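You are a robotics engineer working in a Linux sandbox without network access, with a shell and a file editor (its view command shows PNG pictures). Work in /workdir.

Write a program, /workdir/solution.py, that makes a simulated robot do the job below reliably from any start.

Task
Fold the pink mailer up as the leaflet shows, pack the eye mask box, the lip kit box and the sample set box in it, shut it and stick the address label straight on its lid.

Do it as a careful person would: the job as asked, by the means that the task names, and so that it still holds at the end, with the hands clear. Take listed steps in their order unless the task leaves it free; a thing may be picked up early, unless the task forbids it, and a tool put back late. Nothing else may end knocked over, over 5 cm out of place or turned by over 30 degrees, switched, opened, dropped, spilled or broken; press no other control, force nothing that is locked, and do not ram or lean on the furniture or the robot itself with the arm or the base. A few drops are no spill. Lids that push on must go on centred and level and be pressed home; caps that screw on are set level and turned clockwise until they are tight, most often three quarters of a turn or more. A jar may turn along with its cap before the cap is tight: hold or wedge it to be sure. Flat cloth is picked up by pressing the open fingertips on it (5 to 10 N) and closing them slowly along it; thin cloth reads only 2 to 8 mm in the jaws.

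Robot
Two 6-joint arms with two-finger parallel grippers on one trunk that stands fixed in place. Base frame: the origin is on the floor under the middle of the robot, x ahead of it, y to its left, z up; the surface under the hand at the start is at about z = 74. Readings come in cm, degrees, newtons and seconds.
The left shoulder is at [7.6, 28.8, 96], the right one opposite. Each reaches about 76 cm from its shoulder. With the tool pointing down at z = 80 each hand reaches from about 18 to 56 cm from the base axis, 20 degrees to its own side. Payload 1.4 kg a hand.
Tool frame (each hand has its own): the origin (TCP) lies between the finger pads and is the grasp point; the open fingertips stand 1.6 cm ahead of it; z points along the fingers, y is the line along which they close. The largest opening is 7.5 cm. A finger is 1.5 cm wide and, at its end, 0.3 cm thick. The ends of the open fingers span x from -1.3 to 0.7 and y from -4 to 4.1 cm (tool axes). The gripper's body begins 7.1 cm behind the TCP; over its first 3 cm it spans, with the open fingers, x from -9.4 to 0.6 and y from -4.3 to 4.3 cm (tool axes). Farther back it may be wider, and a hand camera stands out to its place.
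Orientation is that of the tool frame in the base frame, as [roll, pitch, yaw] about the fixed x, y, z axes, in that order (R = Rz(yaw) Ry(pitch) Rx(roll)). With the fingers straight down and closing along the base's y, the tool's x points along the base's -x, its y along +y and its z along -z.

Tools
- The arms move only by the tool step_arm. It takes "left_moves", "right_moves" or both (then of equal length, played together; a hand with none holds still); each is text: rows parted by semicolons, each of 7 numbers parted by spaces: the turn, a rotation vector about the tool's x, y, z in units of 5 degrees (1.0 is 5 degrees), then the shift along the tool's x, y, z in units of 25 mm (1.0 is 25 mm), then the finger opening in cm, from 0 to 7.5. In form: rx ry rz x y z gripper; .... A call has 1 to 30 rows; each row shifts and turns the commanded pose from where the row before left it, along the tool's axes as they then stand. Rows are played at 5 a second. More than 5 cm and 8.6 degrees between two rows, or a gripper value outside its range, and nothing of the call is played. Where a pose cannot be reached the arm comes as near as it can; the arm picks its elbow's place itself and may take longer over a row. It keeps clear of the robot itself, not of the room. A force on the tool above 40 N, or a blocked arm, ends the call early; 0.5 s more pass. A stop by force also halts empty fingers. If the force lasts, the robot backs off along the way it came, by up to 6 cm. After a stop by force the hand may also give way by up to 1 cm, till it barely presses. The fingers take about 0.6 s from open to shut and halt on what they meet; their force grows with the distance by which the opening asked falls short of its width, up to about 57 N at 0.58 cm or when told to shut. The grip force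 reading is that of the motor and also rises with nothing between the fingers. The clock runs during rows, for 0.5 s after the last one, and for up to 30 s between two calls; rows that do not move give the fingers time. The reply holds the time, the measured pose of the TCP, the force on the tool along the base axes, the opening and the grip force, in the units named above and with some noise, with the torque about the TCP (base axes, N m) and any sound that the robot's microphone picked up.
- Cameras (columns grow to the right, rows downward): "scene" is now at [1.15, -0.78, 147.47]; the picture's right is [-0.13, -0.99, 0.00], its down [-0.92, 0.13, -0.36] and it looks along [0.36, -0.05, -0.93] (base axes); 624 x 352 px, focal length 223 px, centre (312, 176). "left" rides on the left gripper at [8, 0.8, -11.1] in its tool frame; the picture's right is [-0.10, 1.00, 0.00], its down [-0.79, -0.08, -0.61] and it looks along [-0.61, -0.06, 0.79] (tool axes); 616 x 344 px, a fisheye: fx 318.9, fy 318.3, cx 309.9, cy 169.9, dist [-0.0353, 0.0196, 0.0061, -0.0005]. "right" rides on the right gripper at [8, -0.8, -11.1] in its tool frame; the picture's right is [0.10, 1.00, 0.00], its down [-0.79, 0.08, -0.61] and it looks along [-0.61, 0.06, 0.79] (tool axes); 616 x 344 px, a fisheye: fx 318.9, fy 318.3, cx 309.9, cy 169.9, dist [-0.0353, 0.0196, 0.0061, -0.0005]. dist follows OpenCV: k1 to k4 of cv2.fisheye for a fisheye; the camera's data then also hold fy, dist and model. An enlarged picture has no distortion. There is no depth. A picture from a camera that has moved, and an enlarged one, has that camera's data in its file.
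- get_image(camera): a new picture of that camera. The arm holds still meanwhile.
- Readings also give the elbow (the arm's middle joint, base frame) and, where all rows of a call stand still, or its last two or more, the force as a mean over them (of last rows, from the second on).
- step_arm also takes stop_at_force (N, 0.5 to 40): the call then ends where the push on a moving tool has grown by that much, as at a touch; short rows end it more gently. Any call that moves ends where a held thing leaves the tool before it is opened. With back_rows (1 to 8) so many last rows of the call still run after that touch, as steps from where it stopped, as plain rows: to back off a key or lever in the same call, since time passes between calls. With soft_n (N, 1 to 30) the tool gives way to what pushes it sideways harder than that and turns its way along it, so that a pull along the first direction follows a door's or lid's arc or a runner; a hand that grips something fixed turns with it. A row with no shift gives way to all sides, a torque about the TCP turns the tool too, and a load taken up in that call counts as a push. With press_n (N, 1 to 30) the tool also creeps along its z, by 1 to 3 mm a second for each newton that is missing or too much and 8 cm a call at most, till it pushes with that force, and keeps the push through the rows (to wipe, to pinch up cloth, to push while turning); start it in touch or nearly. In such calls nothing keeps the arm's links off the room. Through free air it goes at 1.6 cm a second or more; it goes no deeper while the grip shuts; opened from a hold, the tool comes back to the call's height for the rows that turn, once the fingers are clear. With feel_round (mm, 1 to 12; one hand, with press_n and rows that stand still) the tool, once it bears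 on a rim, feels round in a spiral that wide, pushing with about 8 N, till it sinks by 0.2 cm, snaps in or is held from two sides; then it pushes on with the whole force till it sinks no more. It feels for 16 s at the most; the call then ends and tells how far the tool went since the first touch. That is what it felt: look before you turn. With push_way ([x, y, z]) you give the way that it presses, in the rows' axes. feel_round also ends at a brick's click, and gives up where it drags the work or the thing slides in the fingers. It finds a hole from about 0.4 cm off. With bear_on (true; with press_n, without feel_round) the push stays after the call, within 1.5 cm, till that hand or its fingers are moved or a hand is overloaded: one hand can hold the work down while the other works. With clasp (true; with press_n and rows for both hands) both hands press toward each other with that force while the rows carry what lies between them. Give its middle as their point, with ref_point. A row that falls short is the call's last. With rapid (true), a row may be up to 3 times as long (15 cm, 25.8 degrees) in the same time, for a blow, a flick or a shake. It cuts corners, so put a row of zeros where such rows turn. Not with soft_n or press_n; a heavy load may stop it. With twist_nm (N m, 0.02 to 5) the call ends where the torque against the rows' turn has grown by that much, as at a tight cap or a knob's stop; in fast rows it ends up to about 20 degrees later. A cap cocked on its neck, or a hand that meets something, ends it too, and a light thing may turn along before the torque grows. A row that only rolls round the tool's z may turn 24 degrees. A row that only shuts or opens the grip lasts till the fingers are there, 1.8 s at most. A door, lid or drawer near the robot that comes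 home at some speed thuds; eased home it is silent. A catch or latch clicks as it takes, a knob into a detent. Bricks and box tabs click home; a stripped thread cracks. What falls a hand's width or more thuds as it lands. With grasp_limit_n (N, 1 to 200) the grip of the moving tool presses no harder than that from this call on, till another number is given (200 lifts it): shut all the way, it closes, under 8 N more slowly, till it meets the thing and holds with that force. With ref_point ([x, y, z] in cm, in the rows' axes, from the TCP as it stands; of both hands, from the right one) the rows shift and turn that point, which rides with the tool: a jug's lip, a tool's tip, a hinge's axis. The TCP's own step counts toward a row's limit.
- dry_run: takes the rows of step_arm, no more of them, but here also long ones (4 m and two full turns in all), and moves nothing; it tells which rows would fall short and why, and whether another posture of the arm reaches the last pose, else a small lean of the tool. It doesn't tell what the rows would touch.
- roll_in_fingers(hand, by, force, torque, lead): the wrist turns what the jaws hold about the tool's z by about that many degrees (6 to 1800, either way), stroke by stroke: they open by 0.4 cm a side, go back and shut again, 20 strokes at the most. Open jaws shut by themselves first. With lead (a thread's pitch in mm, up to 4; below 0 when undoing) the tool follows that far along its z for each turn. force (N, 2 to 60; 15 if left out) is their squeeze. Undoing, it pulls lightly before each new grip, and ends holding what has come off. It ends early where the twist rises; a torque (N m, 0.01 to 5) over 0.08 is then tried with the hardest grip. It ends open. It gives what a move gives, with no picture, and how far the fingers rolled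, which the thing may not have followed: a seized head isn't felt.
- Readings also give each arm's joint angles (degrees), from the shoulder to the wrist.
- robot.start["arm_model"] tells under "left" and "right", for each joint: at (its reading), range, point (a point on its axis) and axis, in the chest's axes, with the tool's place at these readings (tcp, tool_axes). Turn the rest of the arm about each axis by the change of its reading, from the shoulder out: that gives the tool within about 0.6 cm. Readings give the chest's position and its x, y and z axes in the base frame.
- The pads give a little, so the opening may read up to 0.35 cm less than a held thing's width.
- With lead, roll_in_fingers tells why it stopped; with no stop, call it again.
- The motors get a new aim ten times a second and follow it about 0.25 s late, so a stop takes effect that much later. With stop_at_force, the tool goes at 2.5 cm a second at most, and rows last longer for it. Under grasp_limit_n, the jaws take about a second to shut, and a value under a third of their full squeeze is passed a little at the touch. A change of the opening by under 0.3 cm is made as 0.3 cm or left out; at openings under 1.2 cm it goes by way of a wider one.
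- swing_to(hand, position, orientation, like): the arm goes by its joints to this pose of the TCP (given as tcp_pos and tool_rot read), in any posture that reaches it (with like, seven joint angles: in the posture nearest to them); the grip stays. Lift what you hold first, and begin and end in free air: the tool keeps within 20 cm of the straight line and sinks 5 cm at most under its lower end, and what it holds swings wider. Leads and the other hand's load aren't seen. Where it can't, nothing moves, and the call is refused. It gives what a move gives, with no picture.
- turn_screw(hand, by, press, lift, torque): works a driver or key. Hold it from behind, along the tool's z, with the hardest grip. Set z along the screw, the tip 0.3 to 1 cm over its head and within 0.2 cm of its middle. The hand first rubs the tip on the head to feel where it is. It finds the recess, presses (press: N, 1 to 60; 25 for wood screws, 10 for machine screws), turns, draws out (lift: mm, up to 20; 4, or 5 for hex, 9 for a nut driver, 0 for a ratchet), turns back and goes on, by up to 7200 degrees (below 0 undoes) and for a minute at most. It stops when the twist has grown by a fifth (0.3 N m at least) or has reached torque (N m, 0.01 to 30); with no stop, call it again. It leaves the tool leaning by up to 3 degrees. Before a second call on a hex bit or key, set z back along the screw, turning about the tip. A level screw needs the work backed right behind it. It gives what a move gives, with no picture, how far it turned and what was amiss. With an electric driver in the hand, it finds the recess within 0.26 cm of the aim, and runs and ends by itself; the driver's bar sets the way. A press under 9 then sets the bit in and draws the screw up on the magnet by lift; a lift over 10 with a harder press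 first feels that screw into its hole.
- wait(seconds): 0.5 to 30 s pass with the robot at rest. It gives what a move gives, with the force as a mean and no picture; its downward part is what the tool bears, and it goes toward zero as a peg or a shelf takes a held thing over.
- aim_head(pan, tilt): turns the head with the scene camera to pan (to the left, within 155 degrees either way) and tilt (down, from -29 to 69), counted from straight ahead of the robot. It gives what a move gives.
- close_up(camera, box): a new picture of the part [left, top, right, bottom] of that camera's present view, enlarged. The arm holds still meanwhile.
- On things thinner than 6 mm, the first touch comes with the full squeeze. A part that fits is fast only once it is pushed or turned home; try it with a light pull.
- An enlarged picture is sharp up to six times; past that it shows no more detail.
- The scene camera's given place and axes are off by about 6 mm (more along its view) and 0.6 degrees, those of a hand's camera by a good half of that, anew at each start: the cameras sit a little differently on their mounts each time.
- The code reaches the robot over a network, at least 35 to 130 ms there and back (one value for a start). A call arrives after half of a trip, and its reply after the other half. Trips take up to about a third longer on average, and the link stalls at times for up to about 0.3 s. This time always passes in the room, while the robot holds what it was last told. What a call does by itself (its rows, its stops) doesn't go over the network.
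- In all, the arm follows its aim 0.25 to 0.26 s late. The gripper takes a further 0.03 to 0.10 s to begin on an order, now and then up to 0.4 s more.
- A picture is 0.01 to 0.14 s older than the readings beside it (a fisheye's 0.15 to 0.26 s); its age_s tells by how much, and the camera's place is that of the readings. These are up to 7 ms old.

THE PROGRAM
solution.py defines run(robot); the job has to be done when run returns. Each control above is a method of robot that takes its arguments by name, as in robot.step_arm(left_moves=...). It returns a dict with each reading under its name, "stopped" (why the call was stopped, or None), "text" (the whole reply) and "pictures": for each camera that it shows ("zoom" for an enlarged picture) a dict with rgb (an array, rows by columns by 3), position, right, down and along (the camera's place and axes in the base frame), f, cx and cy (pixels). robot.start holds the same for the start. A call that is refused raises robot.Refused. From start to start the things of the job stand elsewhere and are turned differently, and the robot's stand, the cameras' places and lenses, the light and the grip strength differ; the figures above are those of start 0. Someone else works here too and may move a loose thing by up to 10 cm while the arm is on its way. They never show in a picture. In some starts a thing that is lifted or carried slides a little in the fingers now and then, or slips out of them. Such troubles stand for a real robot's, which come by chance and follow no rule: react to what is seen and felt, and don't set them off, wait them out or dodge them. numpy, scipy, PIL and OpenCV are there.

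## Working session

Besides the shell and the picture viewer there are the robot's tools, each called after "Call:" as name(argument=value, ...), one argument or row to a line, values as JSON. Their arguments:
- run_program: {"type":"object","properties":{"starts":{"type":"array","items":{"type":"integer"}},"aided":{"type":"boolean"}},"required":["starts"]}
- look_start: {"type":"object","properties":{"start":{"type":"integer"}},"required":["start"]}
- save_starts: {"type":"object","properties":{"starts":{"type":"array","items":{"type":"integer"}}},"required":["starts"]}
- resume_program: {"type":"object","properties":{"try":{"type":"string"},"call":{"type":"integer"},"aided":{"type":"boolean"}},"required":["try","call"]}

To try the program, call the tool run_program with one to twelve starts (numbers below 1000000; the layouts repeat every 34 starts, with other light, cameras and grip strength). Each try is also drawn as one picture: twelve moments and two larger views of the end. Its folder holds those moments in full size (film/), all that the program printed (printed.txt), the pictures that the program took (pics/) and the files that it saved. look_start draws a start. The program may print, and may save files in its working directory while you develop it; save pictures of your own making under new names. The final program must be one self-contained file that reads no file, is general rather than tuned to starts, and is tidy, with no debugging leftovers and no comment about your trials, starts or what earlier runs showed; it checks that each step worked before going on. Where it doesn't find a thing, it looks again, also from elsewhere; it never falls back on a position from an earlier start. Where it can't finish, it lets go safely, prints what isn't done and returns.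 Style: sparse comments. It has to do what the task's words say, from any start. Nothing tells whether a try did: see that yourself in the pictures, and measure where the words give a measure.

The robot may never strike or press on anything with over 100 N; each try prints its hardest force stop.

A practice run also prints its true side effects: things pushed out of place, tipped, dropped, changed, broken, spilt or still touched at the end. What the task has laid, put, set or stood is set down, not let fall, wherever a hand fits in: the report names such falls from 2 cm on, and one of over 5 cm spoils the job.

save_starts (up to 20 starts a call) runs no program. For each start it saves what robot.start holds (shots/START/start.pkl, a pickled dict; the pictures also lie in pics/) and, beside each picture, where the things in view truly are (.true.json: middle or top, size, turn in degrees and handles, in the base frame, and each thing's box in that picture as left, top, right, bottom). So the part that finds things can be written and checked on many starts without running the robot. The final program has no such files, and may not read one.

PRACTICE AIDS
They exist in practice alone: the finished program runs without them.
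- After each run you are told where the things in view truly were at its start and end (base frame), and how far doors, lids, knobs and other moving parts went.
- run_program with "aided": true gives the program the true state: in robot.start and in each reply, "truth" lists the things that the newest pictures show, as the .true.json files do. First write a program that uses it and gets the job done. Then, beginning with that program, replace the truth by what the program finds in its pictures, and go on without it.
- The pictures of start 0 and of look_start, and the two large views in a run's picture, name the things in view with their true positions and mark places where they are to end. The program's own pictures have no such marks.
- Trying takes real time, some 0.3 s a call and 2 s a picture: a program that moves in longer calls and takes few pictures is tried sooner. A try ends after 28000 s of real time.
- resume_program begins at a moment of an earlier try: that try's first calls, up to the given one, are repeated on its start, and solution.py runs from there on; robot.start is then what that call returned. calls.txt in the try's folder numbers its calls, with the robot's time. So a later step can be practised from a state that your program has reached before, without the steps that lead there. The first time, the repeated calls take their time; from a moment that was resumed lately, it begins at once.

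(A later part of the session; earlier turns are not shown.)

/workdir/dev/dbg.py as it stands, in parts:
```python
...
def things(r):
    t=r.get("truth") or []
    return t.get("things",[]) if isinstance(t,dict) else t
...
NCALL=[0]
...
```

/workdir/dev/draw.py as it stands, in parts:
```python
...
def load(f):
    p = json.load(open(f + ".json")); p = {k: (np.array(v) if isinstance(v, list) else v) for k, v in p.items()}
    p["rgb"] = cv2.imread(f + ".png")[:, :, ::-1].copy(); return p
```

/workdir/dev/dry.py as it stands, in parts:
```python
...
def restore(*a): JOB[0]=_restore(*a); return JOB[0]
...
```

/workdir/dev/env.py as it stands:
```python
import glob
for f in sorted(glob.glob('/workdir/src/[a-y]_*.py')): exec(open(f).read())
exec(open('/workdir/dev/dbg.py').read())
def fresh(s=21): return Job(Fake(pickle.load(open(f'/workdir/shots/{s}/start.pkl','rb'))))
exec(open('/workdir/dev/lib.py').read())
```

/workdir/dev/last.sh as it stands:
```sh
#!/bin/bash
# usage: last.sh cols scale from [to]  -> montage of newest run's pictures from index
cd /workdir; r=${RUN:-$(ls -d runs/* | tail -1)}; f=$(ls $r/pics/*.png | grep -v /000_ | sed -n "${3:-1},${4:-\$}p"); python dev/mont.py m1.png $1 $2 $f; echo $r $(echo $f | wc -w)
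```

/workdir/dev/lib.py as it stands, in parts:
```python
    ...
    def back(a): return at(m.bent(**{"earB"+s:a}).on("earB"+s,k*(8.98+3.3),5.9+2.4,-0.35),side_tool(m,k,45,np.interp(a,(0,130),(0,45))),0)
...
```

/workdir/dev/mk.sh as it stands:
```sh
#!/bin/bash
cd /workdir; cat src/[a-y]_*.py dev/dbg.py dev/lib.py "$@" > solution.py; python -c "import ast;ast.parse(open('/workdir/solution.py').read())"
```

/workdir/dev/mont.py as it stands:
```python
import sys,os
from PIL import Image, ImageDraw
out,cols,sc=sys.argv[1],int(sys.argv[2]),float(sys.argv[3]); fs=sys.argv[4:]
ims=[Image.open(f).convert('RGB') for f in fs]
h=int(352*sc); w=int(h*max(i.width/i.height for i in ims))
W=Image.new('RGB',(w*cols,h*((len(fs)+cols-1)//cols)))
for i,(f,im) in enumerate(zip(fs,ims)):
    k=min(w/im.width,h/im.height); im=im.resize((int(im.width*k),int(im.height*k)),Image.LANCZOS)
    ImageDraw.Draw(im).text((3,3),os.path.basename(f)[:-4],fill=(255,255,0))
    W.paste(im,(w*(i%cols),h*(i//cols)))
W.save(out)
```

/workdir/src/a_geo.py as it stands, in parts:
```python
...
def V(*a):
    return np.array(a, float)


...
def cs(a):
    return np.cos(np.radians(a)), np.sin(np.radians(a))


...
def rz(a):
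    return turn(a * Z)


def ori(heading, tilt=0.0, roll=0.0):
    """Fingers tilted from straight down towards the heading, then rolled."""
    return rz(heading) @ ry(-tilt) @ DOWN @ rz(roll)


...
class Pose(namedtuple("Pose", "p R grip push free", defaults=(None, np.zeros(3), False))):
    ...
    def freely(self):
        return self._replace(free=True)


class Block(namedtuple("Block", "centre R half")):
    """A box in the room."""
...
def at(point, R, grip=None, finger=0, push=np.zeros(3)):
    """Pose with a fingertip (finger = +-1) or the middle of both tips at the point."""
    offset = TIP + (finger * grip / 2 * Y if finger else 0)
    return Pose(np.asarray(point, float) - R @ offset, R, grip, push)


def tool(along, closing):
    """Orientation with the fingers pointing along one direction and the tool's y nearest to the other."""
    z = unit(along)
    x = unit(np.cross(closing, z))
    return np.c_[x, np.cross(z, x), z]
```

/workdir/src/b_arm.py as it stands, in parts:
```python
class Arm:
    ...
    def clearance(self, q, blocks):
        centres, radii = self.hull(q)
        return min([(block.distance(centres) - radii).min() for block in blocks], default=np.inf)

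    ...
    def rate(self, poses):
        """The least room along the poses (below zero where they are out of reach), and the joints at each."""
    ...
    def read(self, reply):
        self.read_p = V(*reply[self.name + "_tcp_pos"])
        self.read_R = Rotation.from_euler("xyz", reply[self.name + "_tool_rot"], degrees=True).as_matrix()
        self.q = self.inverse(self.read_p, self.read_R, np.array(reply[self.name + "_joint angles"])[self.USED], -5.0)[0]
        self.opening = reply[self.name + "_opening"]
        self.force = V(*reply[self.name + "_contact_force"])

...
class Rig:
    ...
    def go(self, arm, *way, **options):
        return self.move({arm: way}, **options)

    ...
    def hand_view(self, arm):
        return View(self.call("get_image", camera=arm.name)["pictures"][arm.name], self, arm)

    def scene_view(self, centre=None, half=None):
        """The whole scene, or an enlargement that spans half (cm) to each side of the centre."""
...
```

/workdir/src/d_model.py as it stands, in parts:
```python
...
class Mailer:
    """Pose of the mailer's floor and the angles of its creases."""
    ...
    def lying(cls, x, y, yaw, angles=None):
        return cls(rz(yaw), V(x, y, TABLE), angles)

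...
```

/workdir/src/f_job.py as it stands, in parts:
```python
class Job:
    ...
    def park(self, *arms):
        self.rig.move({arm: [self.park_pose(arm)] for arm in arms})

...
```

Call:
resume_program(
  try="073_start4",
  call=264,
  aided=true,
)

```text
start 4: the program ran to its end; ended at 623 s after 27 calls; force stops 0; side effects: none; picture: runs/080_start4/film.png
truly, at the start (base frame, cm): pink mailer middle [36.6, -5.0, 74.1], turned -91.0 degrees; eye mask box middle [46.0, -43.1, 74.8], turned -52.0 degrees; pink mailer inside top [37.0, -5.0, 74.3], turned -91.0 degrees; lip kit box middle [29.1, -38.5, 74.8], turned -45.0 degrees; sample set box middle [51.3, -26.4, 74.8], turned 76.0 degrees; address label middle [39.3, 32.5, 81.5], turned -111.0 degrees; pink mailer right inner wall middle [36.3, -24.4, 74.1], turned to 0.0 degrees (shut 90.0, open 0.0); label feeder middle [42.6, 31.2, 77.7], turned -111.0 degrees; pink mailer right wall top middle [36.4, -21.0, 74.1], turned to 0.0 degrees (shut 90.0, open 0.0); pink mailer right front ear middle [27.5, -16.5, 74.1], turned to -0.0 degrees (shut 90.0, open 0.0); pink mailer right outer wall middle [36.4, -17.5, 74.1], turned to -0.0 degrees (shut 90.0, open 0.0); pink mailer right back ear middle [45.4, -16.8, 74.1], turned to 0.0 degrees (shut 90.0, open 0.0); pink mailer front wall middle [27.6, -4.9, 74.1], turned to 0.0 degrees (shut 90.0, open 0.0); pink mailer left inner wall middle [37.0, 14.4, 74.1], turned to 0.0 degrees (shut 90.0, open 0.0); mailer leaflet middle [63.4, 36.2, 87.3], turned -90.0 degrees; pink mailer left wall top middle [36.9, 11.0, 74.1], turned to 0.0 degrees (shut 90.0, open 0.0)
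truly, at the end (base frame, cm): pink mailer middle [44.6, 4.4, 74.1], turned -86.0 degrees; eye mask box middle [44.4, 4.5, 75.1], turned 96.0 degrees; lip kit box middle [44.5, 4.5, 76.7], turned 96.0 degrees; sample set box middle [44.4, 4.1, 78.4], turned 96.0 degrees; address label middle [39.3, 32.5, 81.5], turned -111.0 degrees; pink mailer right wall top middle [45.2, -4.6, 80.5], turned to 87.4 degrees (shut 90.0, open 0.0); pink mailer right outer wall middle [45.2, -5.0, 77.3], turned to 89.6 degrees (shut 90.0, open 0.0); pink mailer right inner wall middle [45.2, -4.3, 77.4], turned to 92.0 degrees (shut 90.0, open 0.0); pink mailer right lid wing middle [45.2, -3.3, 77.9], turned to 103.2 degrees (shut 90.0, open 0.0); pink mailer lid middle [44.6, 4.4, 80.2], turned to 91.1 degrees (shut 90.0, open 0.0); pink mailer tuck flap middle [39.0, 4.0, 77.2], turned to 88.5 degrees (shut 90.0, open 0.0); pink mailer front wall middle [38.7, 4.0, 77.3], turned to 89.2 degrees (shut 90.0, open 0.0); pink mailer back wall middle [50.4, 4.7, 77.3], turned to 91.2 degrees (shut 90.0, open 0.0); pink mailer left lid wing middle [44.1, 12.0, 77.9], turned to 102.8 degrees (shut 90.0, open 0.0); pink mailer left wall top middle [44.0, 13.4, 80.5], turned to 86.9 degrees (shut 90.0, open 0.0); pink mailer left inner wall middle [44.0, 13.0, 77.4], turned to 92.4 degrees (shut 90.0, open 0.0)
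truly, parts that move: pink mailer right inner wall turns from 90 (shut) to 0 (open) degrees: 0 at the start, 0 to 95.9 on the way, 92 at the end; pink mailer right wall top turns from 90 (shut) to 0 (open) degrees: 0 at the start, 0 to 98.6 on the way, 87.4 at the end; pink mailer right front ear turns from 90 (shut) to 0 (open) degrees: -0 at the start, -0 to 163.1 on the way, 89.5 at the end; pink mailer right outer wall turns from 90 (shut) to 0 (open) degrees: -0 at the start, -3.6 to 90.4 on the way, 89.6 at the end; pink mailer right back ear turns from 90 (shut) to 0 (open) degrees: 0 at the start, -2.4 to 148.1 on the way, 89.5 at the end; pink mailer front wall turns from 90 (shut) to 0 (open) degrees: 0 at the start, 0 to 90.9 on the way, 89.2 at the end; pink mailer left inner wall turns from 90 (shut) to 0 (open) degrees: 0 at the start, -0.9 to 110 on the way, 92.4 at the end; pink mailer left wall top turns from 90 (shut) to 0 (open) degrees: 0 at the start, -3.2 to 98.6 on the way, 86.9 at the end
89.6 topL=86.9 topR=87.3 tuck=112.5 wingL=103.0 wingR=172.0
SEE 274  M=([43.9,5.0,74.1],-83.0,0) back~=91 earBR=89.5 earFR=89.5 front~=90 innerR=92.0 lid=51.9 outerR=89.6 topL=86.9 topR=87.3 tuck=112.3 wingL=103.0 wingR=172.0
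   FIT [43.15  4.55 74.  ] -83.0 tilt 0 {'lid': (50, 1.7), 'tuck': (112, 6.0)} 0.46 74
SAVED vee after call 274 t None
vee [274] left tip [-3.21 -4.42 10.02] goal [-2.73 -4.29  9.85] F [-1.7  -4.02  3.6 ] open 4.46 grip None
56 [275] left tip [-3.24 -0.28 10.87] goal [-3.   -0.38 10.62] F [ 0.52 -0.58  2.  ] open 4.32 grip 2.5
 [275] right tip [4.63 1.36 8.67] goal [4.67 1.19 8.82] F [0.55 2.95 1.5 ] open 0.69 grip 29.0
PEEK 276 56 M=([44.0,4.9,74.1],-83.0,0) back~=91 earBR=89.5 earFR=89.5 front~=89 innerR=92.0 lid=57.5 outerR=89.6 topL=86.9 topR=87.3 tuck=115.2 wingL=102.9 wingR=172.0
61 [277] left tip [-3.21 -0.56 10.46] goal [-3.   -0.72 10.06] F [ 0.56 -0.29  1.  ] open 4.32 grip 2.3
 [277] right tip [4.66 1.24 8.38] goal [4.67 1.   8.4 ] F [0.26 3.1  1.7 ] open 0.69 grip 28.9
PEEK 278 61 M=([44.1,4.8,74.1],-84.0,0) back~=91 earBR=89.5 earFR=89.5 front~=90 innerR=92.0 lid=61.8 outerR=89.6 topL=86.9 topR=87.3 tuck=115.1 wingL=102.9 wingR=172.0
66 [279] left tip [-3.09 -0.84  9.89] goal [-3.   -1.01  9.48] F [-1.63 -2.08  3.7 ] open 4.32 grip 1.6
 [279] right tip [4.72 1.14 8.07] goal [4.67 0.85 7.97] F [-0.52  2.61  4.6 ] open 0.69 grip 28.2
PEEK 280 66 M=([44.2,4.8,74.2],-84.0,0) back~=93 earBR=89.5 earFR=89.5 front~=90 innerR=92.0 lid=65.9 outerR=89.6 topL=86.9 topR=87.3 tuck=115.2 wingL=102.9 wingR=172.0
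SEE 281 in M=([44.2,4.8,74.2],-84.0,0) back~=93 earBR=89.5 earFR=89.5 front~=90 innerR=92.0 lid=65.9 outerR=89.6 topL=86.9 topR=87.3 tuck=115.2 wingL=102.9 wingR=172.0
SAVED in after call 281 t None
SEE 284 R off M=([44.8,4.4,74.1],-87.0,0) earFR=89.5 front=89.5 innerR=92.0 lid=66.2 outerR=89.6 topL=86.9 topR=87.3 tuck=106.9 wingL=102.9 wingR=103.4
PEEK 286 open M=([44.7,4.3,74.1],-87.0,0) earFL=89.5 front=89.4 innerR=92.0 lid=66.0 outerR=89.6 topL=86.9 topR=87.4 tuck=104.0 wingL=102.8 wingR=103.3
press [287] left tip [-3.01 -1.61  6.39] goal [-3.   -1.66  6.72] F [1.31 1.32 4.8 ] open 7.49 grip 0.3
SEE 288 pressed M=([44.6,4.4,74.1],-86.0,0) earFL=89.5 earFR=89.5 front=89.2 innerR=92.0 lid=91.1 outerR=89.6 topR=87.4 tuck=88.5 wingL=102.8 wingR=103.2
SEE 291 end M=([44.6,4.4,74.1],-86.0,0) back=91.2 earBR=89.5 earFR=89.5 front=89.2 innerR=92.0 lid=91.1 outerR=89.6 topR=87.4 tuck=88.5 wingR=103.2
SAVED shut after call 291 t None
```

```bash
cd /workdir; head -12 runs/080_start4/printed.txt | cut -c1-250; grep NOTE runs/080_start4/printed.txt; dev/last.sh 3 0.8 2
```

```text
SEE 266  M=([43.7,4.8,74.3],-81.0,1) back=91.2 earBR=89.5 earFR=89.5 front=89.4 innerR=92.0 lid=48.4 outerR=89.6 topR=87.3 wingR=172.0
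   FIT [42.94  4.36 74.  ] -81.4 tilt 0 {'lid': (47, 1.2), 'tuck': (1, 2.0)} 0.59 101
45 [268] left tip [-3.47 -8.04 13.97] goal [-3.   -7.82 13.55] F [-0.49  0.78  4.9 ] open 7.46 grip 0.0
PEEK 269  M=([43.5,4.9,74.1],-80.0,0) back=91.2 earBR=89.5 earFR=89.5 front~=89 innerR=92.0 lid=51.7 outerR=89.6 topR=87.3 tuck=34.3 wingL=103.0 wingR=172.0
114 [270] left tip [-3.47 -4.67  9.95] goal [-3.   -4.34  9.96] F [-0.12 -1.5   2.3 ] open 4.98 grip 0.7
PEEK 271  M=([43.9,5.0,74.1],-83.0,0) back~=91 earBR=89.5 earFR=89.5 front~=90 innerR=92.0 lid=51.9 outerR=89.6 topL=86.9 topR=87.3 tuck=104.9 wingL=103.0 wingR=172.0
PEEK 273  M=([43.9,5.0,74.1],-83.0,0) back~=91 earBR=89.5 earFR=89.5 front~=90 innerR=92.0 lid=51.9 outerR=89.6 topL=86.9 topR=87.3 tuck=112.5 wingL=103.0 wingR=172.0
SEE 274  M=([43.9,5.0,74.1],-83.0,0) back~=91 earBR=89.5 earFR=89.5 front~=90 innerR=92.0 lid=51.9 outerR=89.6 topL=86.9 topR=87.3 tuck=112.3 wingL=103.0 wingR=172.0
   FIT [43.15  4.55 74.  ] -83.0 tilt 0 {'lid': (50, 1.7), 'tuck': (112, 6.0)} 0.46 74
SAVED vee after call 274 t None
vee [274] left tip [-3.21 -4.42 10.02] goal [-2.73 -4.29  9.85] F [-1.7  -4.02  3.6 ] open 4.46 grip None
56 [275] left tip [-3.24 -0.28 10.87] goal [-3.   -0.38 10.62] F [ 0.52 -0.58  2.  ] open 4.32 grip 2.5
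runs/080_start4 13
```

View /workdir/m1.png

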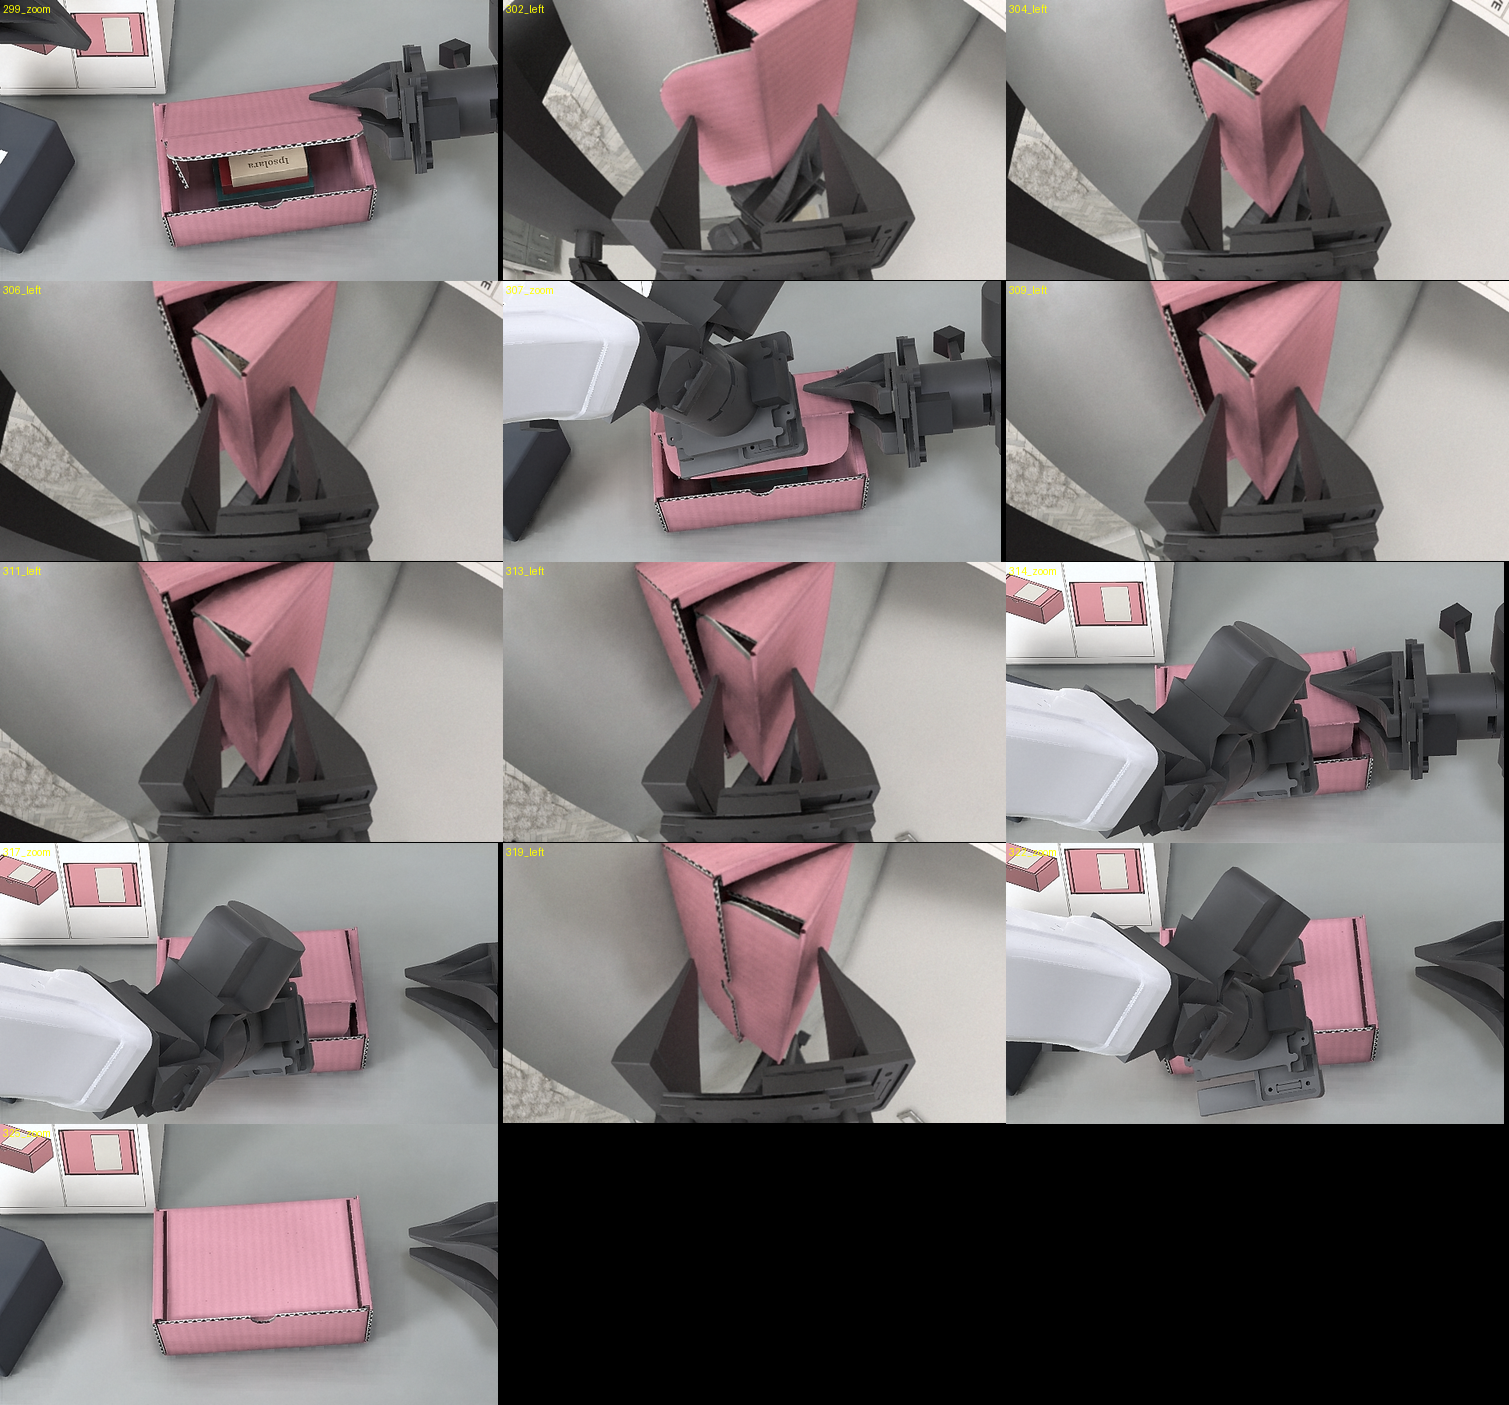

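```bash
cd /workdir && python - <<'E'
import json,glob
for s in range(34):
    f=glob.glob(f'shots/{s}/pics/*scene*.true.json') or glob.glob(f'shots/{s}/*scene*.true.json')
    t=json.load(open(f[0])); t=t.get('things',t) if isinstance(t,dict) else t
    d={x['name']:x for x in t}
    if s==4:
        for k in d:
            if 'label' in k or 'goal' in k or 'leaf' in k: print(d[k])
    l=d.get('address label'); fd=d.get('label feeder'); m=d.get('pink mailer'); lf=d.get('mailer leaflet')
    print(s, l and (l['centre'],l['yaw']), fd and fd['centre'], m and (m['centre'][:2],m['yaw']), lf and (lf['centre'],lf['yaw']), [ (d[k]['centre'][:2]) for k in ('eye mask box','lip kit box','sample set box') if k in d])
E
```

```text
0 ([21.4, 38.8, 81.5], -83.0) None ([30.8, 7.3], -103.0) None [[32.4, -26.6], [26.0, -43.5], [51.3, -22.8]]
1 ([38.1, 45.4, 81.5], -112.0) None ([44.4, 11.6], -94.0) None [[35.6, -21.2], [52.6, -33.5], [53.6, -12.2]]
2 ([47.1, 41.1, 81.5], -82.0) None ([37.9, -0.3], -75.0) None [[31.5, -22.7], [46.1, -30.5], [66.7, -17.3]]
3 ([29.7, 32.4, 81.5], -87.0) None ([41.5, 2.6], 124.0) None [[24.2, -31.2], [45.0, -27.3], [55.2, -24.7]]
{'name': 'address label', 'centre': [39.3, 32.5, 81.5], 'size': [7.0, 9.5, 0.0], 'yaw': -111.0, 'tilt': 0, 'foot_top_z': [81.4, 81.6], 'box': [177, 173, 211, 205]}
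{'name': 'label feeder', 'centre': [42.6, 31.2, 77.7], 'size': [12.0, 11.8, 7.5], 'yaw': -111.0, 'tilt': 0, 'foot_top_z': [74.0, 81.5], 'box': [176, 160, 231, 206]}
{'name': 'mailer leaflet', 'centre': [63.4, 36.2, 87.3], 'size': [42.0, 19.3, 26.5], 'yaw': -90.0, 'tilt': 0, 'foot_top_z': [74.0, 100.5], 'box': [93, 68, 256, 167]}
4 ([39.3, 32.5, 81.5], -111.0) [42.6, 31.2, 77.7] ([36.6, -5.0], -91.0) ([63.4, 36.2, 87.3], -90.0) [[46.0, -43.1], [29.1, -38.5], [51.3, -26.4]]
5 ([30.9, 36.2, 81.5], -103.0) None ([33.0, -2.2], -109.0) None [[24.2, -36.3], [36.4, -29.7], [53.1, -34.4]]
6 ([30.5, 43.0, 81.5], -116.0) None ([23.9, 6.5], -94.0) None [[40.1, -33.2], [24.3, -38.7], [33.4, -16.1]]
7 ([39.5, 49.3, 81.5], -55.0) None ([31.3, 10.9], -86.0) None [[51.9, -9.0], [30.5, -30.5], [45.9, -24.3]]
8 ([37.2, 43.9, 81.5], -91.0) None ([46.8, -4.6], -7.0) None [[30.7, -37.2], [44.9, -32.1], [34.8, -22.1]]
9 ([43.5, 49.9, 81.5], -95.0) None ([43.9, 5.1], -77.0) None [[36.2, -18.3], [49.4, -34.8], [58.5, -29.7]]
10 ([34.7, 56.2, 81.5], -57.0) None ([34.0, 19.6], -98.0) None [[31.1, -13.4], [32.4, -26.3], [54.7, -2.1]]
11 ([25.1, 46.1, 81.5], -114.0) None ([31.9, 8.6], -102.0) None [[34.5, -26.2], [38.7, -14.8], [58.5, -19.5]]
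12 ([23.9, 45.1, 81.5], -78.0) None ([38.6, 5.5], -127.0) None [[31.8, -35.0], [45.5, -26.2], [32.3, -23.3]]
13 ([40.5, 35.6, 81.5], -91.0) [44.1, 35.5, 77.7] ([41.2, 1.5], -96.0) ([62.1, 40.4, 87.3], -89.0) [[37.9, -34.9], [46.6, -30.1], [55.6, -30.7]]
14 ([45.2, 46.8, 81.5], -76.0) None ([36.2, 5.7], -109.0) None [[32.4, -28.8], [55.9, -35.5], [47.4, -22.1]]
15 ([33.4, 37.5, 81.5], -75.0) None ([35.6, 5.3], -76.0) None [[36.7, -26.2], [51.4, -26.2], [55.5, -15.7]]
16 ([33.3, 36.9, 81.5], -114.0) None ([38.5, 1.8], -108.0) None [[42.0, -28.5], [43.9, -38.6], [62.3, -21.2]]
17 ([39.7, 45.8, 81.5], -56.0) None ([41.2, 6.6], -66.0) None [[37.4, -18.9], [61.9, -13.1], [59.3, -24.1]]
18 ([29.2, 32.2, 81.5], -53.0) None ([34.5, -5.0], -96.0) None [[49.4, -32.0], [35.8, -50.4], [28.0, -38.1]]
19 ([39.0, 46.6, 81.5], -83.0) None ([42.2, 10.4], -98.0) None [[54.5, -14.0], [43.0, -39.3], [35.3, -22.7]]
20 ([47.1, 39.1, 81.5], -87.0) [50.6, 39.2, 77.7] ([41.3, 9.6], -104.0) None [[49.4, -19.9], [38.2, -42.9], [53.9, -28.7]]
21 ([47.4, 30.6, 81.5], -76.0) None ([40.5, -7.6], -91.0) None [[44.8, -42.8], [52.1, -28.2], [62.6, -27.4]]
22 ([40.7, 33.0, 81.5], -60.0) None ([35.6, 2.3], -107.0) None [[25.6, -27.9], [37.1, -46.8], [37.1, -33.9]]
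23 ([29.6, 33.4, 81.5], -54.0) None ([39.8, 2.9], -83.0) None [[34.4, -30.7], [35.4, -44.8], [49.5, -29.1]]
24 ([34.2, 49.8, 81.5], -67.0) None ([34.4, 8.7], -120.0) None [[35.3, -23.8], [30.0, -38.0], [54.1, -21.3]]
25 ([31.8, 45.8, 81.5], -105.0) None ([37.6, 11.8], -115.0) None [[31.1, -30.2], [62.5, -11.7], [42.3, -23.9]]
26 ([35.0, 40.5, 81.5], -58.0) None ([39.6, -3.4], -104.0) None [[54.1, -31.5], [41.9, -44.3], [27.4, -35.2]]
27 ([37.4, 50.2, 81.5], -101.0) None ([38.1, 15.7], -99.0) None [[48.9, -7.0], [31.9, -20.2], [61.5, -25.5]]
28 ([27.3, 39.9, 81.5], -120.0) None ([37.3, -2.6], -146.0) None [[25.1, -34.1], [43.0, -38.0], [34.6, -33.6]]
29 ([28.1, 56.1, 81.5], -119.0) None ([28.2, 21.7], -104.0) None [[25.2, -15.1], [52.2, -25.3], [41.1, -11.9]]
30 ([48.7, 35.8, 81.5], -64.0) None ([39.9, 2.8], -101.0) None [[63.2, -18.2], [62.4, -37.7], [52.5, -30.5]]
31 ([28.3, 40.9, 81.5], -98.0) None ([32.4, -6.9], -84.0) None [[27.3, -35.6], [55.2, -40.9], [58.7, -26.2]]
32 ([31.6, 38.2, 81.5], -90.0) None ([38.5, -10.3], 4.0) None [[30.5, -40.9], [49.1, -29.9], [35.2, -30.5]]
33 ([29.3, 39.5, 81.5], -58.0) None ([36.3, 11.3], -106.0) None [[59.8, -13.4], [27.4, -38.9], [32.1, -27.4]]
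```

View /workdir/runs/080_start4/film.png

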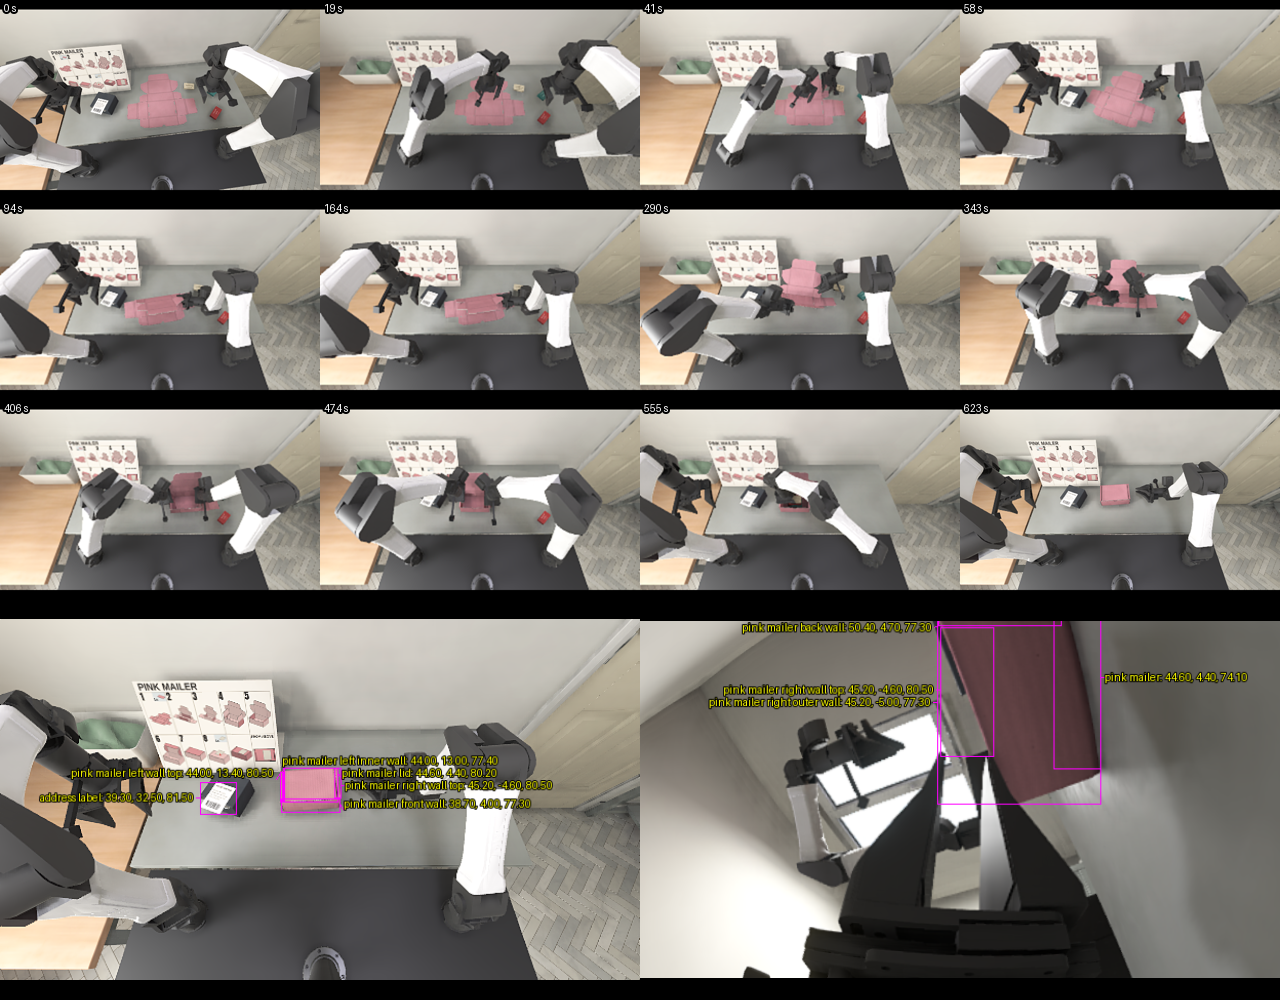

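```bash
cd /workdir && cat > dev/e.py <<'E'
def run(robot):
    job=restore(robot,"/workdir/runs/080_start4/shut.pkl"); NCALL[0]=291; rig=job.rig; m=job.m
    L,Rt=job.left,job.right
    job.park(Rt)
    c=V(38.5,32,81.5)
    rig.go(L,at(V(22,55,100),ori(50),7.5).freely())
    rig.scene_view(c,14); print([t for t in things(rig.reply) if 'label' in t['name'] or 'goal' in t['name']])
    rig.scene_view(V(62,36,87),26)
    for p,R in ((c+V(-6,2,9),ori(-21,30)),(c+V(-8,3,1),ori(-21,70)),(c+V(-4,8,3),ori(-30,45,-70)),(c+V(-2,-6,4),ori(-10,45,60))):
        P=at(p,R,7.5); print(L.rate([P])[0])
        if L.rate([P])[0]>0.5: rig.go(L,P.freely(),P); rig.hand_view(L)
E
dev/mk.sh dev/e.py && python dev/dry.py
```

```text
  WARN call 293 left room 0.6 step 4 / 5 joint margin [ 91.  91.  75.   2.  87. 112.]
[]
9.56552070800597
-2.676017127756582
5.361870337758481
5.6835805239940385
dry ok 301
```

Call:
resume_program(
  try="080_start4",
  call=291,
  aided=true,
)

```text
start 4: the program ran to its end; ended at 643 s after 10 calls; force stops 0; side effects: none; picture: runs/081_start4/film.png
truly, at the start (base frame, cm): pink mailer middle [36.6, -5.0, 74.1], turned -91.0 degrees; eye mask box middle [46.0, -43.1, 74.8], turned -52.0 degrees; pink mailer inside top [37.0, -5.0, 74.3], turned -91.0 degrees; lip kit box middle [29.1, -38.5, 74.8], turned -45.0 degrees; sample set box middle [51.3, -26.4, 74.8], turned 76.0 degrees; address label middle [39.3, 32.5, 81.5], turned -111.0 degrees; pink mailer right inner wall middle [36.3, -24.4, 74.1], turned to 0.0 degrees (shut 90.0, open 0.0); label feeder middle [42.6, 31.2, 77.7], turned -111.0 degrees; pink mailer right wall top middle [36.4, -21.0, 74.1], turned to 0.0 degrees (shut 90.0, open 0.0); pink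 mailer right front ear middle [27.5, -16.5, 74.1], turned to -0.0 degrees (shut 90.0, open 0.0); pink mailer right outer wall middle [36.4, -17.5, 74.1], turned to -0.0 degrees (shut 90.0, open 0.0); pink mailer right back ear middle [45.4, -16.8, 74.1], turned to 0.0 degrees (shut 90.0, open 0.0); pink mailer front wall middle [27.6, -4.9, 74.1], turned to 0.0 degrees (shut 90.0, open 0.0); pink mailer left inner wall middle [37.0, 14.4, 74.1], turned to 0.0 degrees (shut 90.0, open 0.0); mailer leaflet middle [63.4, 36.2, 87.3], turned -90.0 degrees; pink mailer left wall top middle [36.9, 11.0, 74.1], turned to 0.0 degrees (shut 90.0, open 0.0)
truly, at the end (base frame, cm): address label middle [39.3, 32.5, 81.5], turned -111.0 degrees; label feeder middle [42.6, 31.2, 77.7], turned -111.0 degrees; pink mailer left wall top middle [44.0, 13.4, 80.5], turned to 86.9 degrees (shut 90.0, open 0.0); pink mailer left outer wall middle [44.0, 13.7, 77.3], turned to 89.6 degrees (shut 90.0, open 0.0); pink mailer left inner wall middle [44.0, 13.0, 77.4], turned to 92.4 degrees (shut 90.0, open 0.0); pink mailer front wall middle [38.7, 4.0, 77.3], turned to 89.2 degrees (shut 90.0, open 0.0); pink mailer tuck flap middle [39.0, 4.0, 77.2], turned to 88.5 degrees (shut 90.0, open 0.0); pink mailer lid middle [44.6, 4.4, 80.2], turned to 91.1 degrees (shut 90.0, open 0.0); pink mailer back wall middle [50.4, 4.7, 77.3], turned to 91.2 degrees (shut 90.0, open 0.0); mailer leaflet middle [63.4, 36.2, 87.3], turned -90.0 degrees; pink mailer right wall top middle [45.2, -4.6, 80.5], turned to 87.4 degrees (shut 90.0, open 0.0); pink mailer right inner wall middle [45.2, -4.3, 77.4], turned to 92.0 degrees (shut 90.0, open 0.0); pink mailer right outer wall middle [45.2,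 -5.0, 77.3], turned to 89.6 degrees (shut 90.0, open 0.0)
truly, parts that move: pink mailer right inner wall turns from 90 (shut) to 0 (open) degrees: 0 at the start, 0 to 92 on the way, 92 at the end; pink mailer right wall top turns from 90 (shut) to 0 (open) degrees: 0 at the start, 0 to 87.4 on the way, 87.4 at the end; pink mailer right front ear turns from 90 (shut) to 0 (open) degrees: -0 at the start, -0 to 89.5 on the way, 89.5 at the end; pink mailer right outer wall turns from 90 (shut) to 0 (open) degrees: -0 at the start, -0 to 89.7 on the way, 89.6 at the end; pink mailer right back ear turns from 90 (shut) to 0 (open) degrees: 0 at the start, 0 to 0 on the way, 0 at the end; pink mailer front wall turns from 90 (shut) to 0 (open) degrees: 0 at the start, 0 to 89.5 on the way, 89.2 at the end; pink mailer left inner wall turns from 90 (shut) to 0 (open) degrees: 0 at the start, 0 to 92.4 on the way, 92.4 at the end; pink mailer left wall top turns from 90 (shut) to 0 (open) degrees: 0 at the start, 0 to 86.9 on the way, 86.9 at the end
[{'name': 'address label', 'centre': [39.3, 32.5, 81.5], 'size': [7.0, 9.5, 0.0], 'yaw': -111.0, 'tilt': 0, 'foot_top_z': [81.4, 81.6]}, {'name': 'label feeder', 'centre': [42.6, 31.2, 77.7], 'size': [12.0, 11.8, 7.5], 'yaw': -111.0, 'tilt': 0, 'foot_top_z': [74.0, 81.5]}]
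9.56552070800597
-2.676017127756582
5.361870337758481
5.6835805239940385
```

```bash
cd /workdir && dev/last.sh 2 1.3 2
```

```text
runs/081_start4 5
```

View /workdir/m1.png

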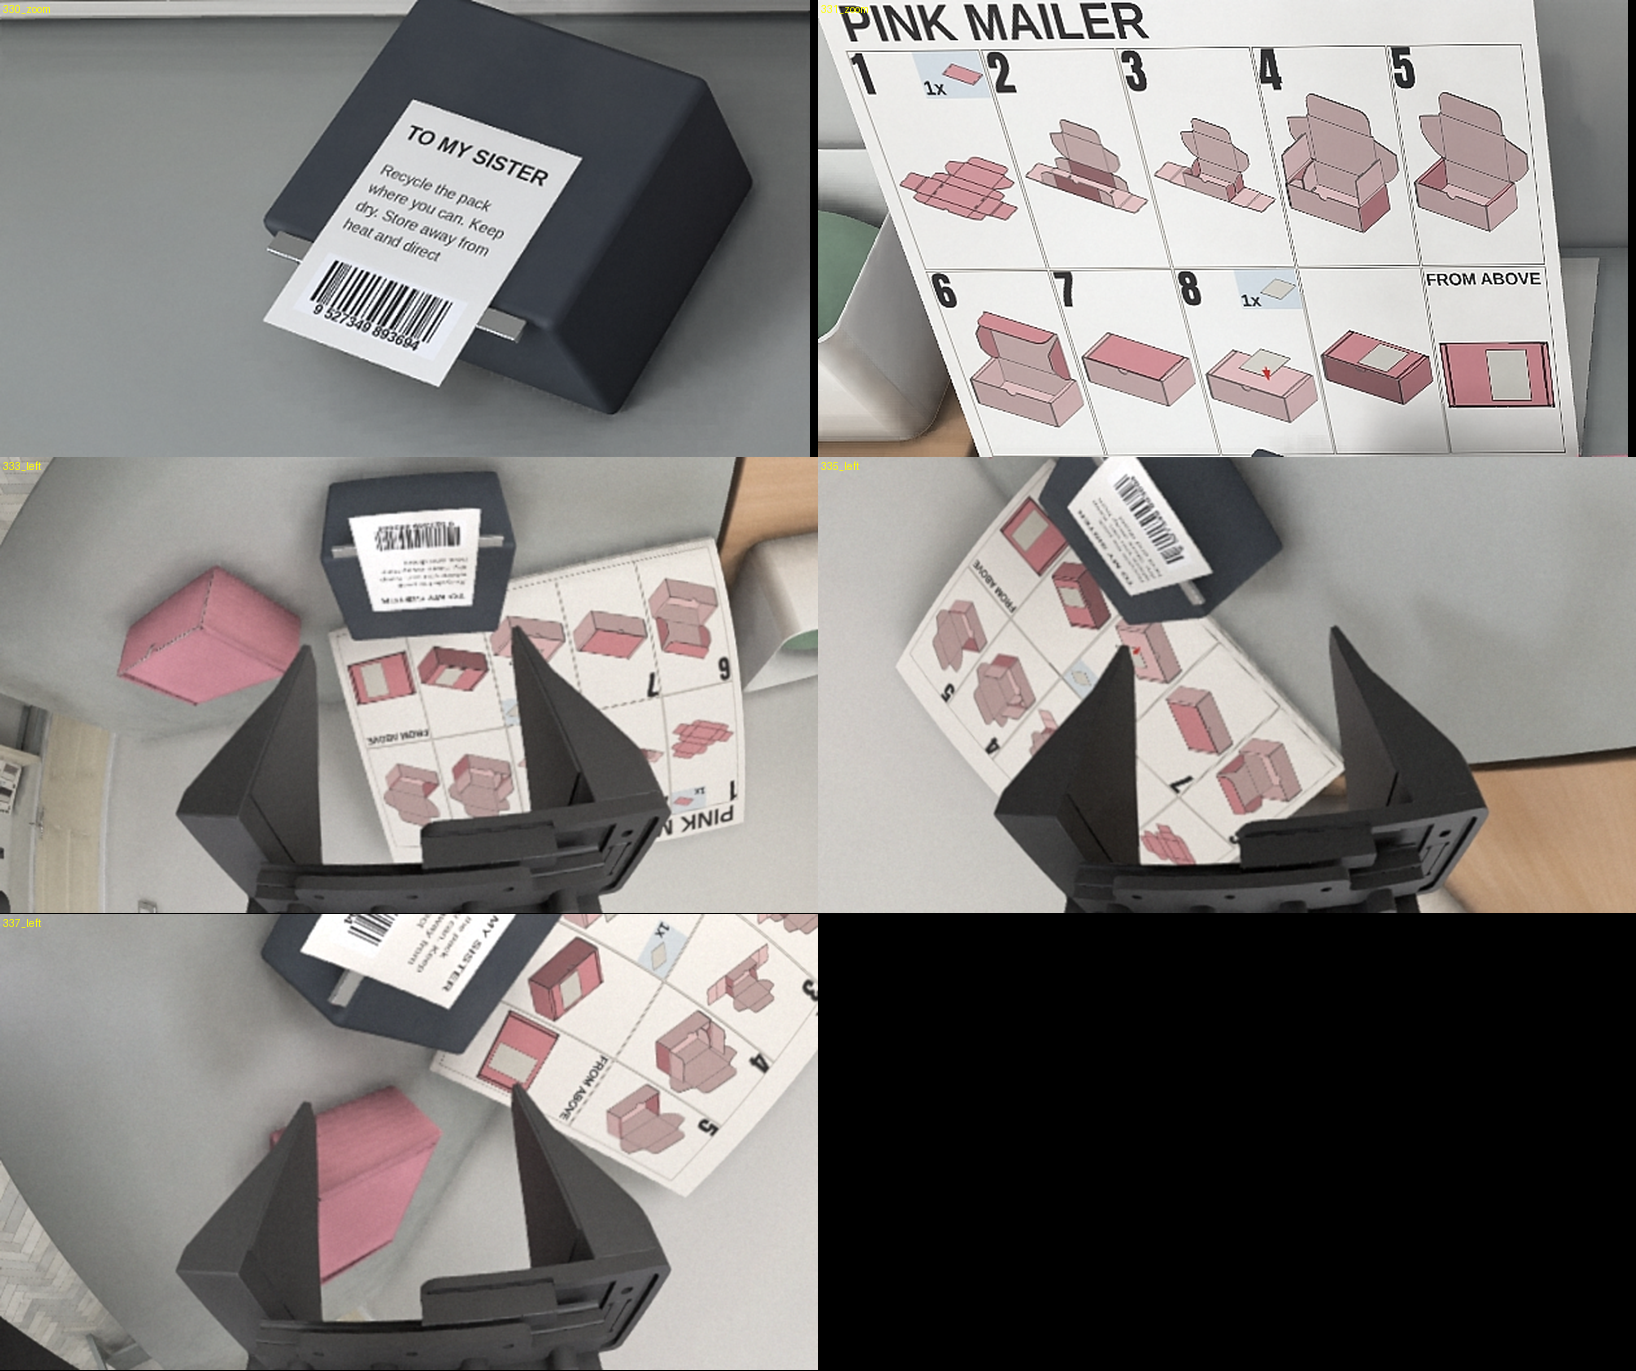

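```bash
cd /workdir && cat > dev/layouts.py <<'E'
import json,glob
LAY={}
for s in range(34):
    f=glob.glob(f'/workdir/shots/{s}/pics/*scene*.true.json') or glob.glob(f'/workdir/shots/{s}/*scene*.true.json')
    t=json.load(open(f[0])); t=t.get('things',t) if isinstance(t,dict) else t
    LAY[s]={x['name']:x for x in t}
E
cat > dev/t.py <<'E'
exec(open('/workdir/dev/env.py').read()); exec(open('/workdir/dev/layouts.py').read())
job=fresh(4); L=job.left
def grasp(c,yaw,gam,tau,sense):
    F=rz(yaw); h=F@rz(gam)@Y; c_,s_=cs(tau)
    p=c+F@V(np.interp(gam,(-60,0,60),(-2.6,0,2.6)),-3.7,0)
    return at(p,tool(c_*h-s_*Z,sense*Z),3)
for tau in (0,20,35):
  print("tau",tau)
  for s in range(34):
    l=LAY[s]['address label']; c=V(*l['centre']); yaw=l['yaw']
    fb=[Block(c+rz(yaw)@V(0,3.55,-3.75),rz(yaw),V(6,5.9,3.75))]
    row=""
    for sense in (1,-1):
        for gam in range(-90,91,15):
            P=grasp(c,yaw,gam,tau,sense); r,q=L.rate([P.back(4),P]); 
            row+="#" if r>1.5 and L.clearance(q[1],fb)>0 else "o" if r>1.5 else "."
        row+="  "
    if s%2==0 or tau==20: print(f"{s:2d}",c[:2],yaw,row)
m=Mailer.lying(44,4,-85)
for tau in (0,20,35):
    for flip in (0,180):
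        row=""
        for sense in (1,-1):
            for gam in range(-90,91,15):
                P=grasp(m(1.5,0,7),m.yaw+flip,gam,tau,sense); r,q=L.rate([P.back(4),P]); row+="#" if r>1.5 else "."
            row+="  "
        print("place",tau,flip,row)
E
python dev/t.py
```

```text
tau 0
 0 [21.4 38.8] -83.0 .............  .............  
 2 [47.1 41.1] -82.0 .............  .............  
 4 [39.3 32.5] -111.0 .............  .............  
 6 [30.5 43. ] -116.0 .............  .............  
 8 [37.2 43.9] -91.0 .............  .............  
10 [34.7 56.2] -57.0 .............  .............  
12 [23.9 45.1] -78.0 .............  .............  
14 [45.2 46.8] -76.0 .............  .............  
16 [33.3 36.9] -114.0 .............  .............  
18 [29.2 32.2] -53.0 .............  .............  
20 [47.1 39.1] -87.0 .............  .............  
22 [40.7 33. ] -60.0 .............  .............  
24 [34.2 49.8] -67.0 .............  .............  
26 [35.  40.5] -58.0 .............  .............  
28 [27.3 39.9] -120.0 .............  .............  
30 [48.7 35.8] -64.0 .............  .............  
32 [31.6 38.2] -90.0 .............  .............  
tau 20
 0 [21.4 38.8] -83.0 ..#..........  .............  
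 1 [38.1 45.4] -112.0 ............#  .....##......  
 2 [47.1 41.1] -82.0 ........####.  ..###........  
 3 [29.7 32.4] -87.0 .............  .............  
 4 [39.3 32.5] -111.0 ............#  ...##........  
 5 [30.9 36.2] -103.0 .............  ...#.........  
 6 [30.5 43. ] -116.0 .............  .....##......  
 7 [39.5 49.3] -55.0 ........###..  .####........  
 8 [37.2 43.9] -91.0 ...........##  ...##........  
 9 [43.5 49.9] -95.0 ..........###  ....###......  
10 [34.7 56.2] -57.0 .........###.  ..###........  
11 [25.1 46.1] -114.0 .....#.......  ......#......  
12 [23.9 45.1] -78.0 ...#.........  ...#.........  
13 [40.5 35.6] -91.0 ..........##.  ..##.........  
14 [45.2 46.8] -76.0 ........####.  ..####.......  
15 [33.4 37.5] -75.0 ...........#.  .#...........  
16 [33.3 36.9] -114.0 .............  ....#........  
17 [39.7 45.8] -56.0 .......####..  .##..........  
18 [29.2 32.2] -53.0 .............  .............  
19 [39.  46.6] -83.0 ..........###  ...##........  
20 [47.1 39.1] -87.0 ........####.  ..####.......  
21 [47.4 30.6] -76.0 .......###...  .###.........  
22 [40.7 33. ] -60.0 .......###...  #............  
23 [29.6 33.4] -54.0 .............  .............  
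24 [34.2 49.8] -67.0 ..........##.  ..###........  
25 [31.8 45.8] -105.0 .............  .....#.......  
26 [35.  40.5] -58.0 .........##..  .#...........  
27 [37.4 50.2] -101.0 ............#  .....##......  
28 [27.3 39.9] -120.0 .............  .....#.......  
29 [28.1 56.1] -119.0 .............  .......###...  
30 [48.7 35.8] -64.0 ......####...  ####.........  
31 [28.3 40.9] -98.0 ...#.........  ....#........  
32 [31.6 38.2] -90.0 ............#  ...#.........  
33 [29.3 39.5] -58.0 ..........#..  ...........#.  
tau 35
 0 [21.4 38.8] -83.0 ##...........  .##..........  
 2 [47.1 41.1] -82.0 .....#######.  ..#######....  
 4 [39.3 32.5] -111.0 .........####  ..#####......  
 6 [30.5 43. ] -116.0 .............  ....###......  
 8 [37.2 43.9] -91.0 .........####  ..#####......  
10 [34.7 56.2] -57.0 .......######  ..#####......  
12 [23.9 45.1] -78.0 .............  ..##.........  
14 [45.2 46.8] -76.0 .....########  ..#######....  
16 [33.3 36.9] -114.0 .............  ...##........  
18 [29.2 32.2] -53.0 ..........#..  .............  
20 [47.1 39.1] -87.0 ......#######  ..#######....  
22 [40.7 33. ] -60.0 ......####...  ####.........  
24 [34.2 49.8] -67.0 ........#####  .#####.......  
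26 [35.  40.5] -58.0 ........####.  ##...........  
28 [27.3 39.9] -120.0 .............  ....##.......  
30 [48.7 35.8] -64.0 ....#######..  #######......  
32 [31.6 38.2] -90.0 ............#  .###.........  
place 0 0 .............  .............  
place 0 180 .............  .............  
place 20 0 .............  ###..........  
place 20 180 .............  ...........##  
place 35 0 ..#######....  #####........  
place 35 180 .............  ...........##  
```

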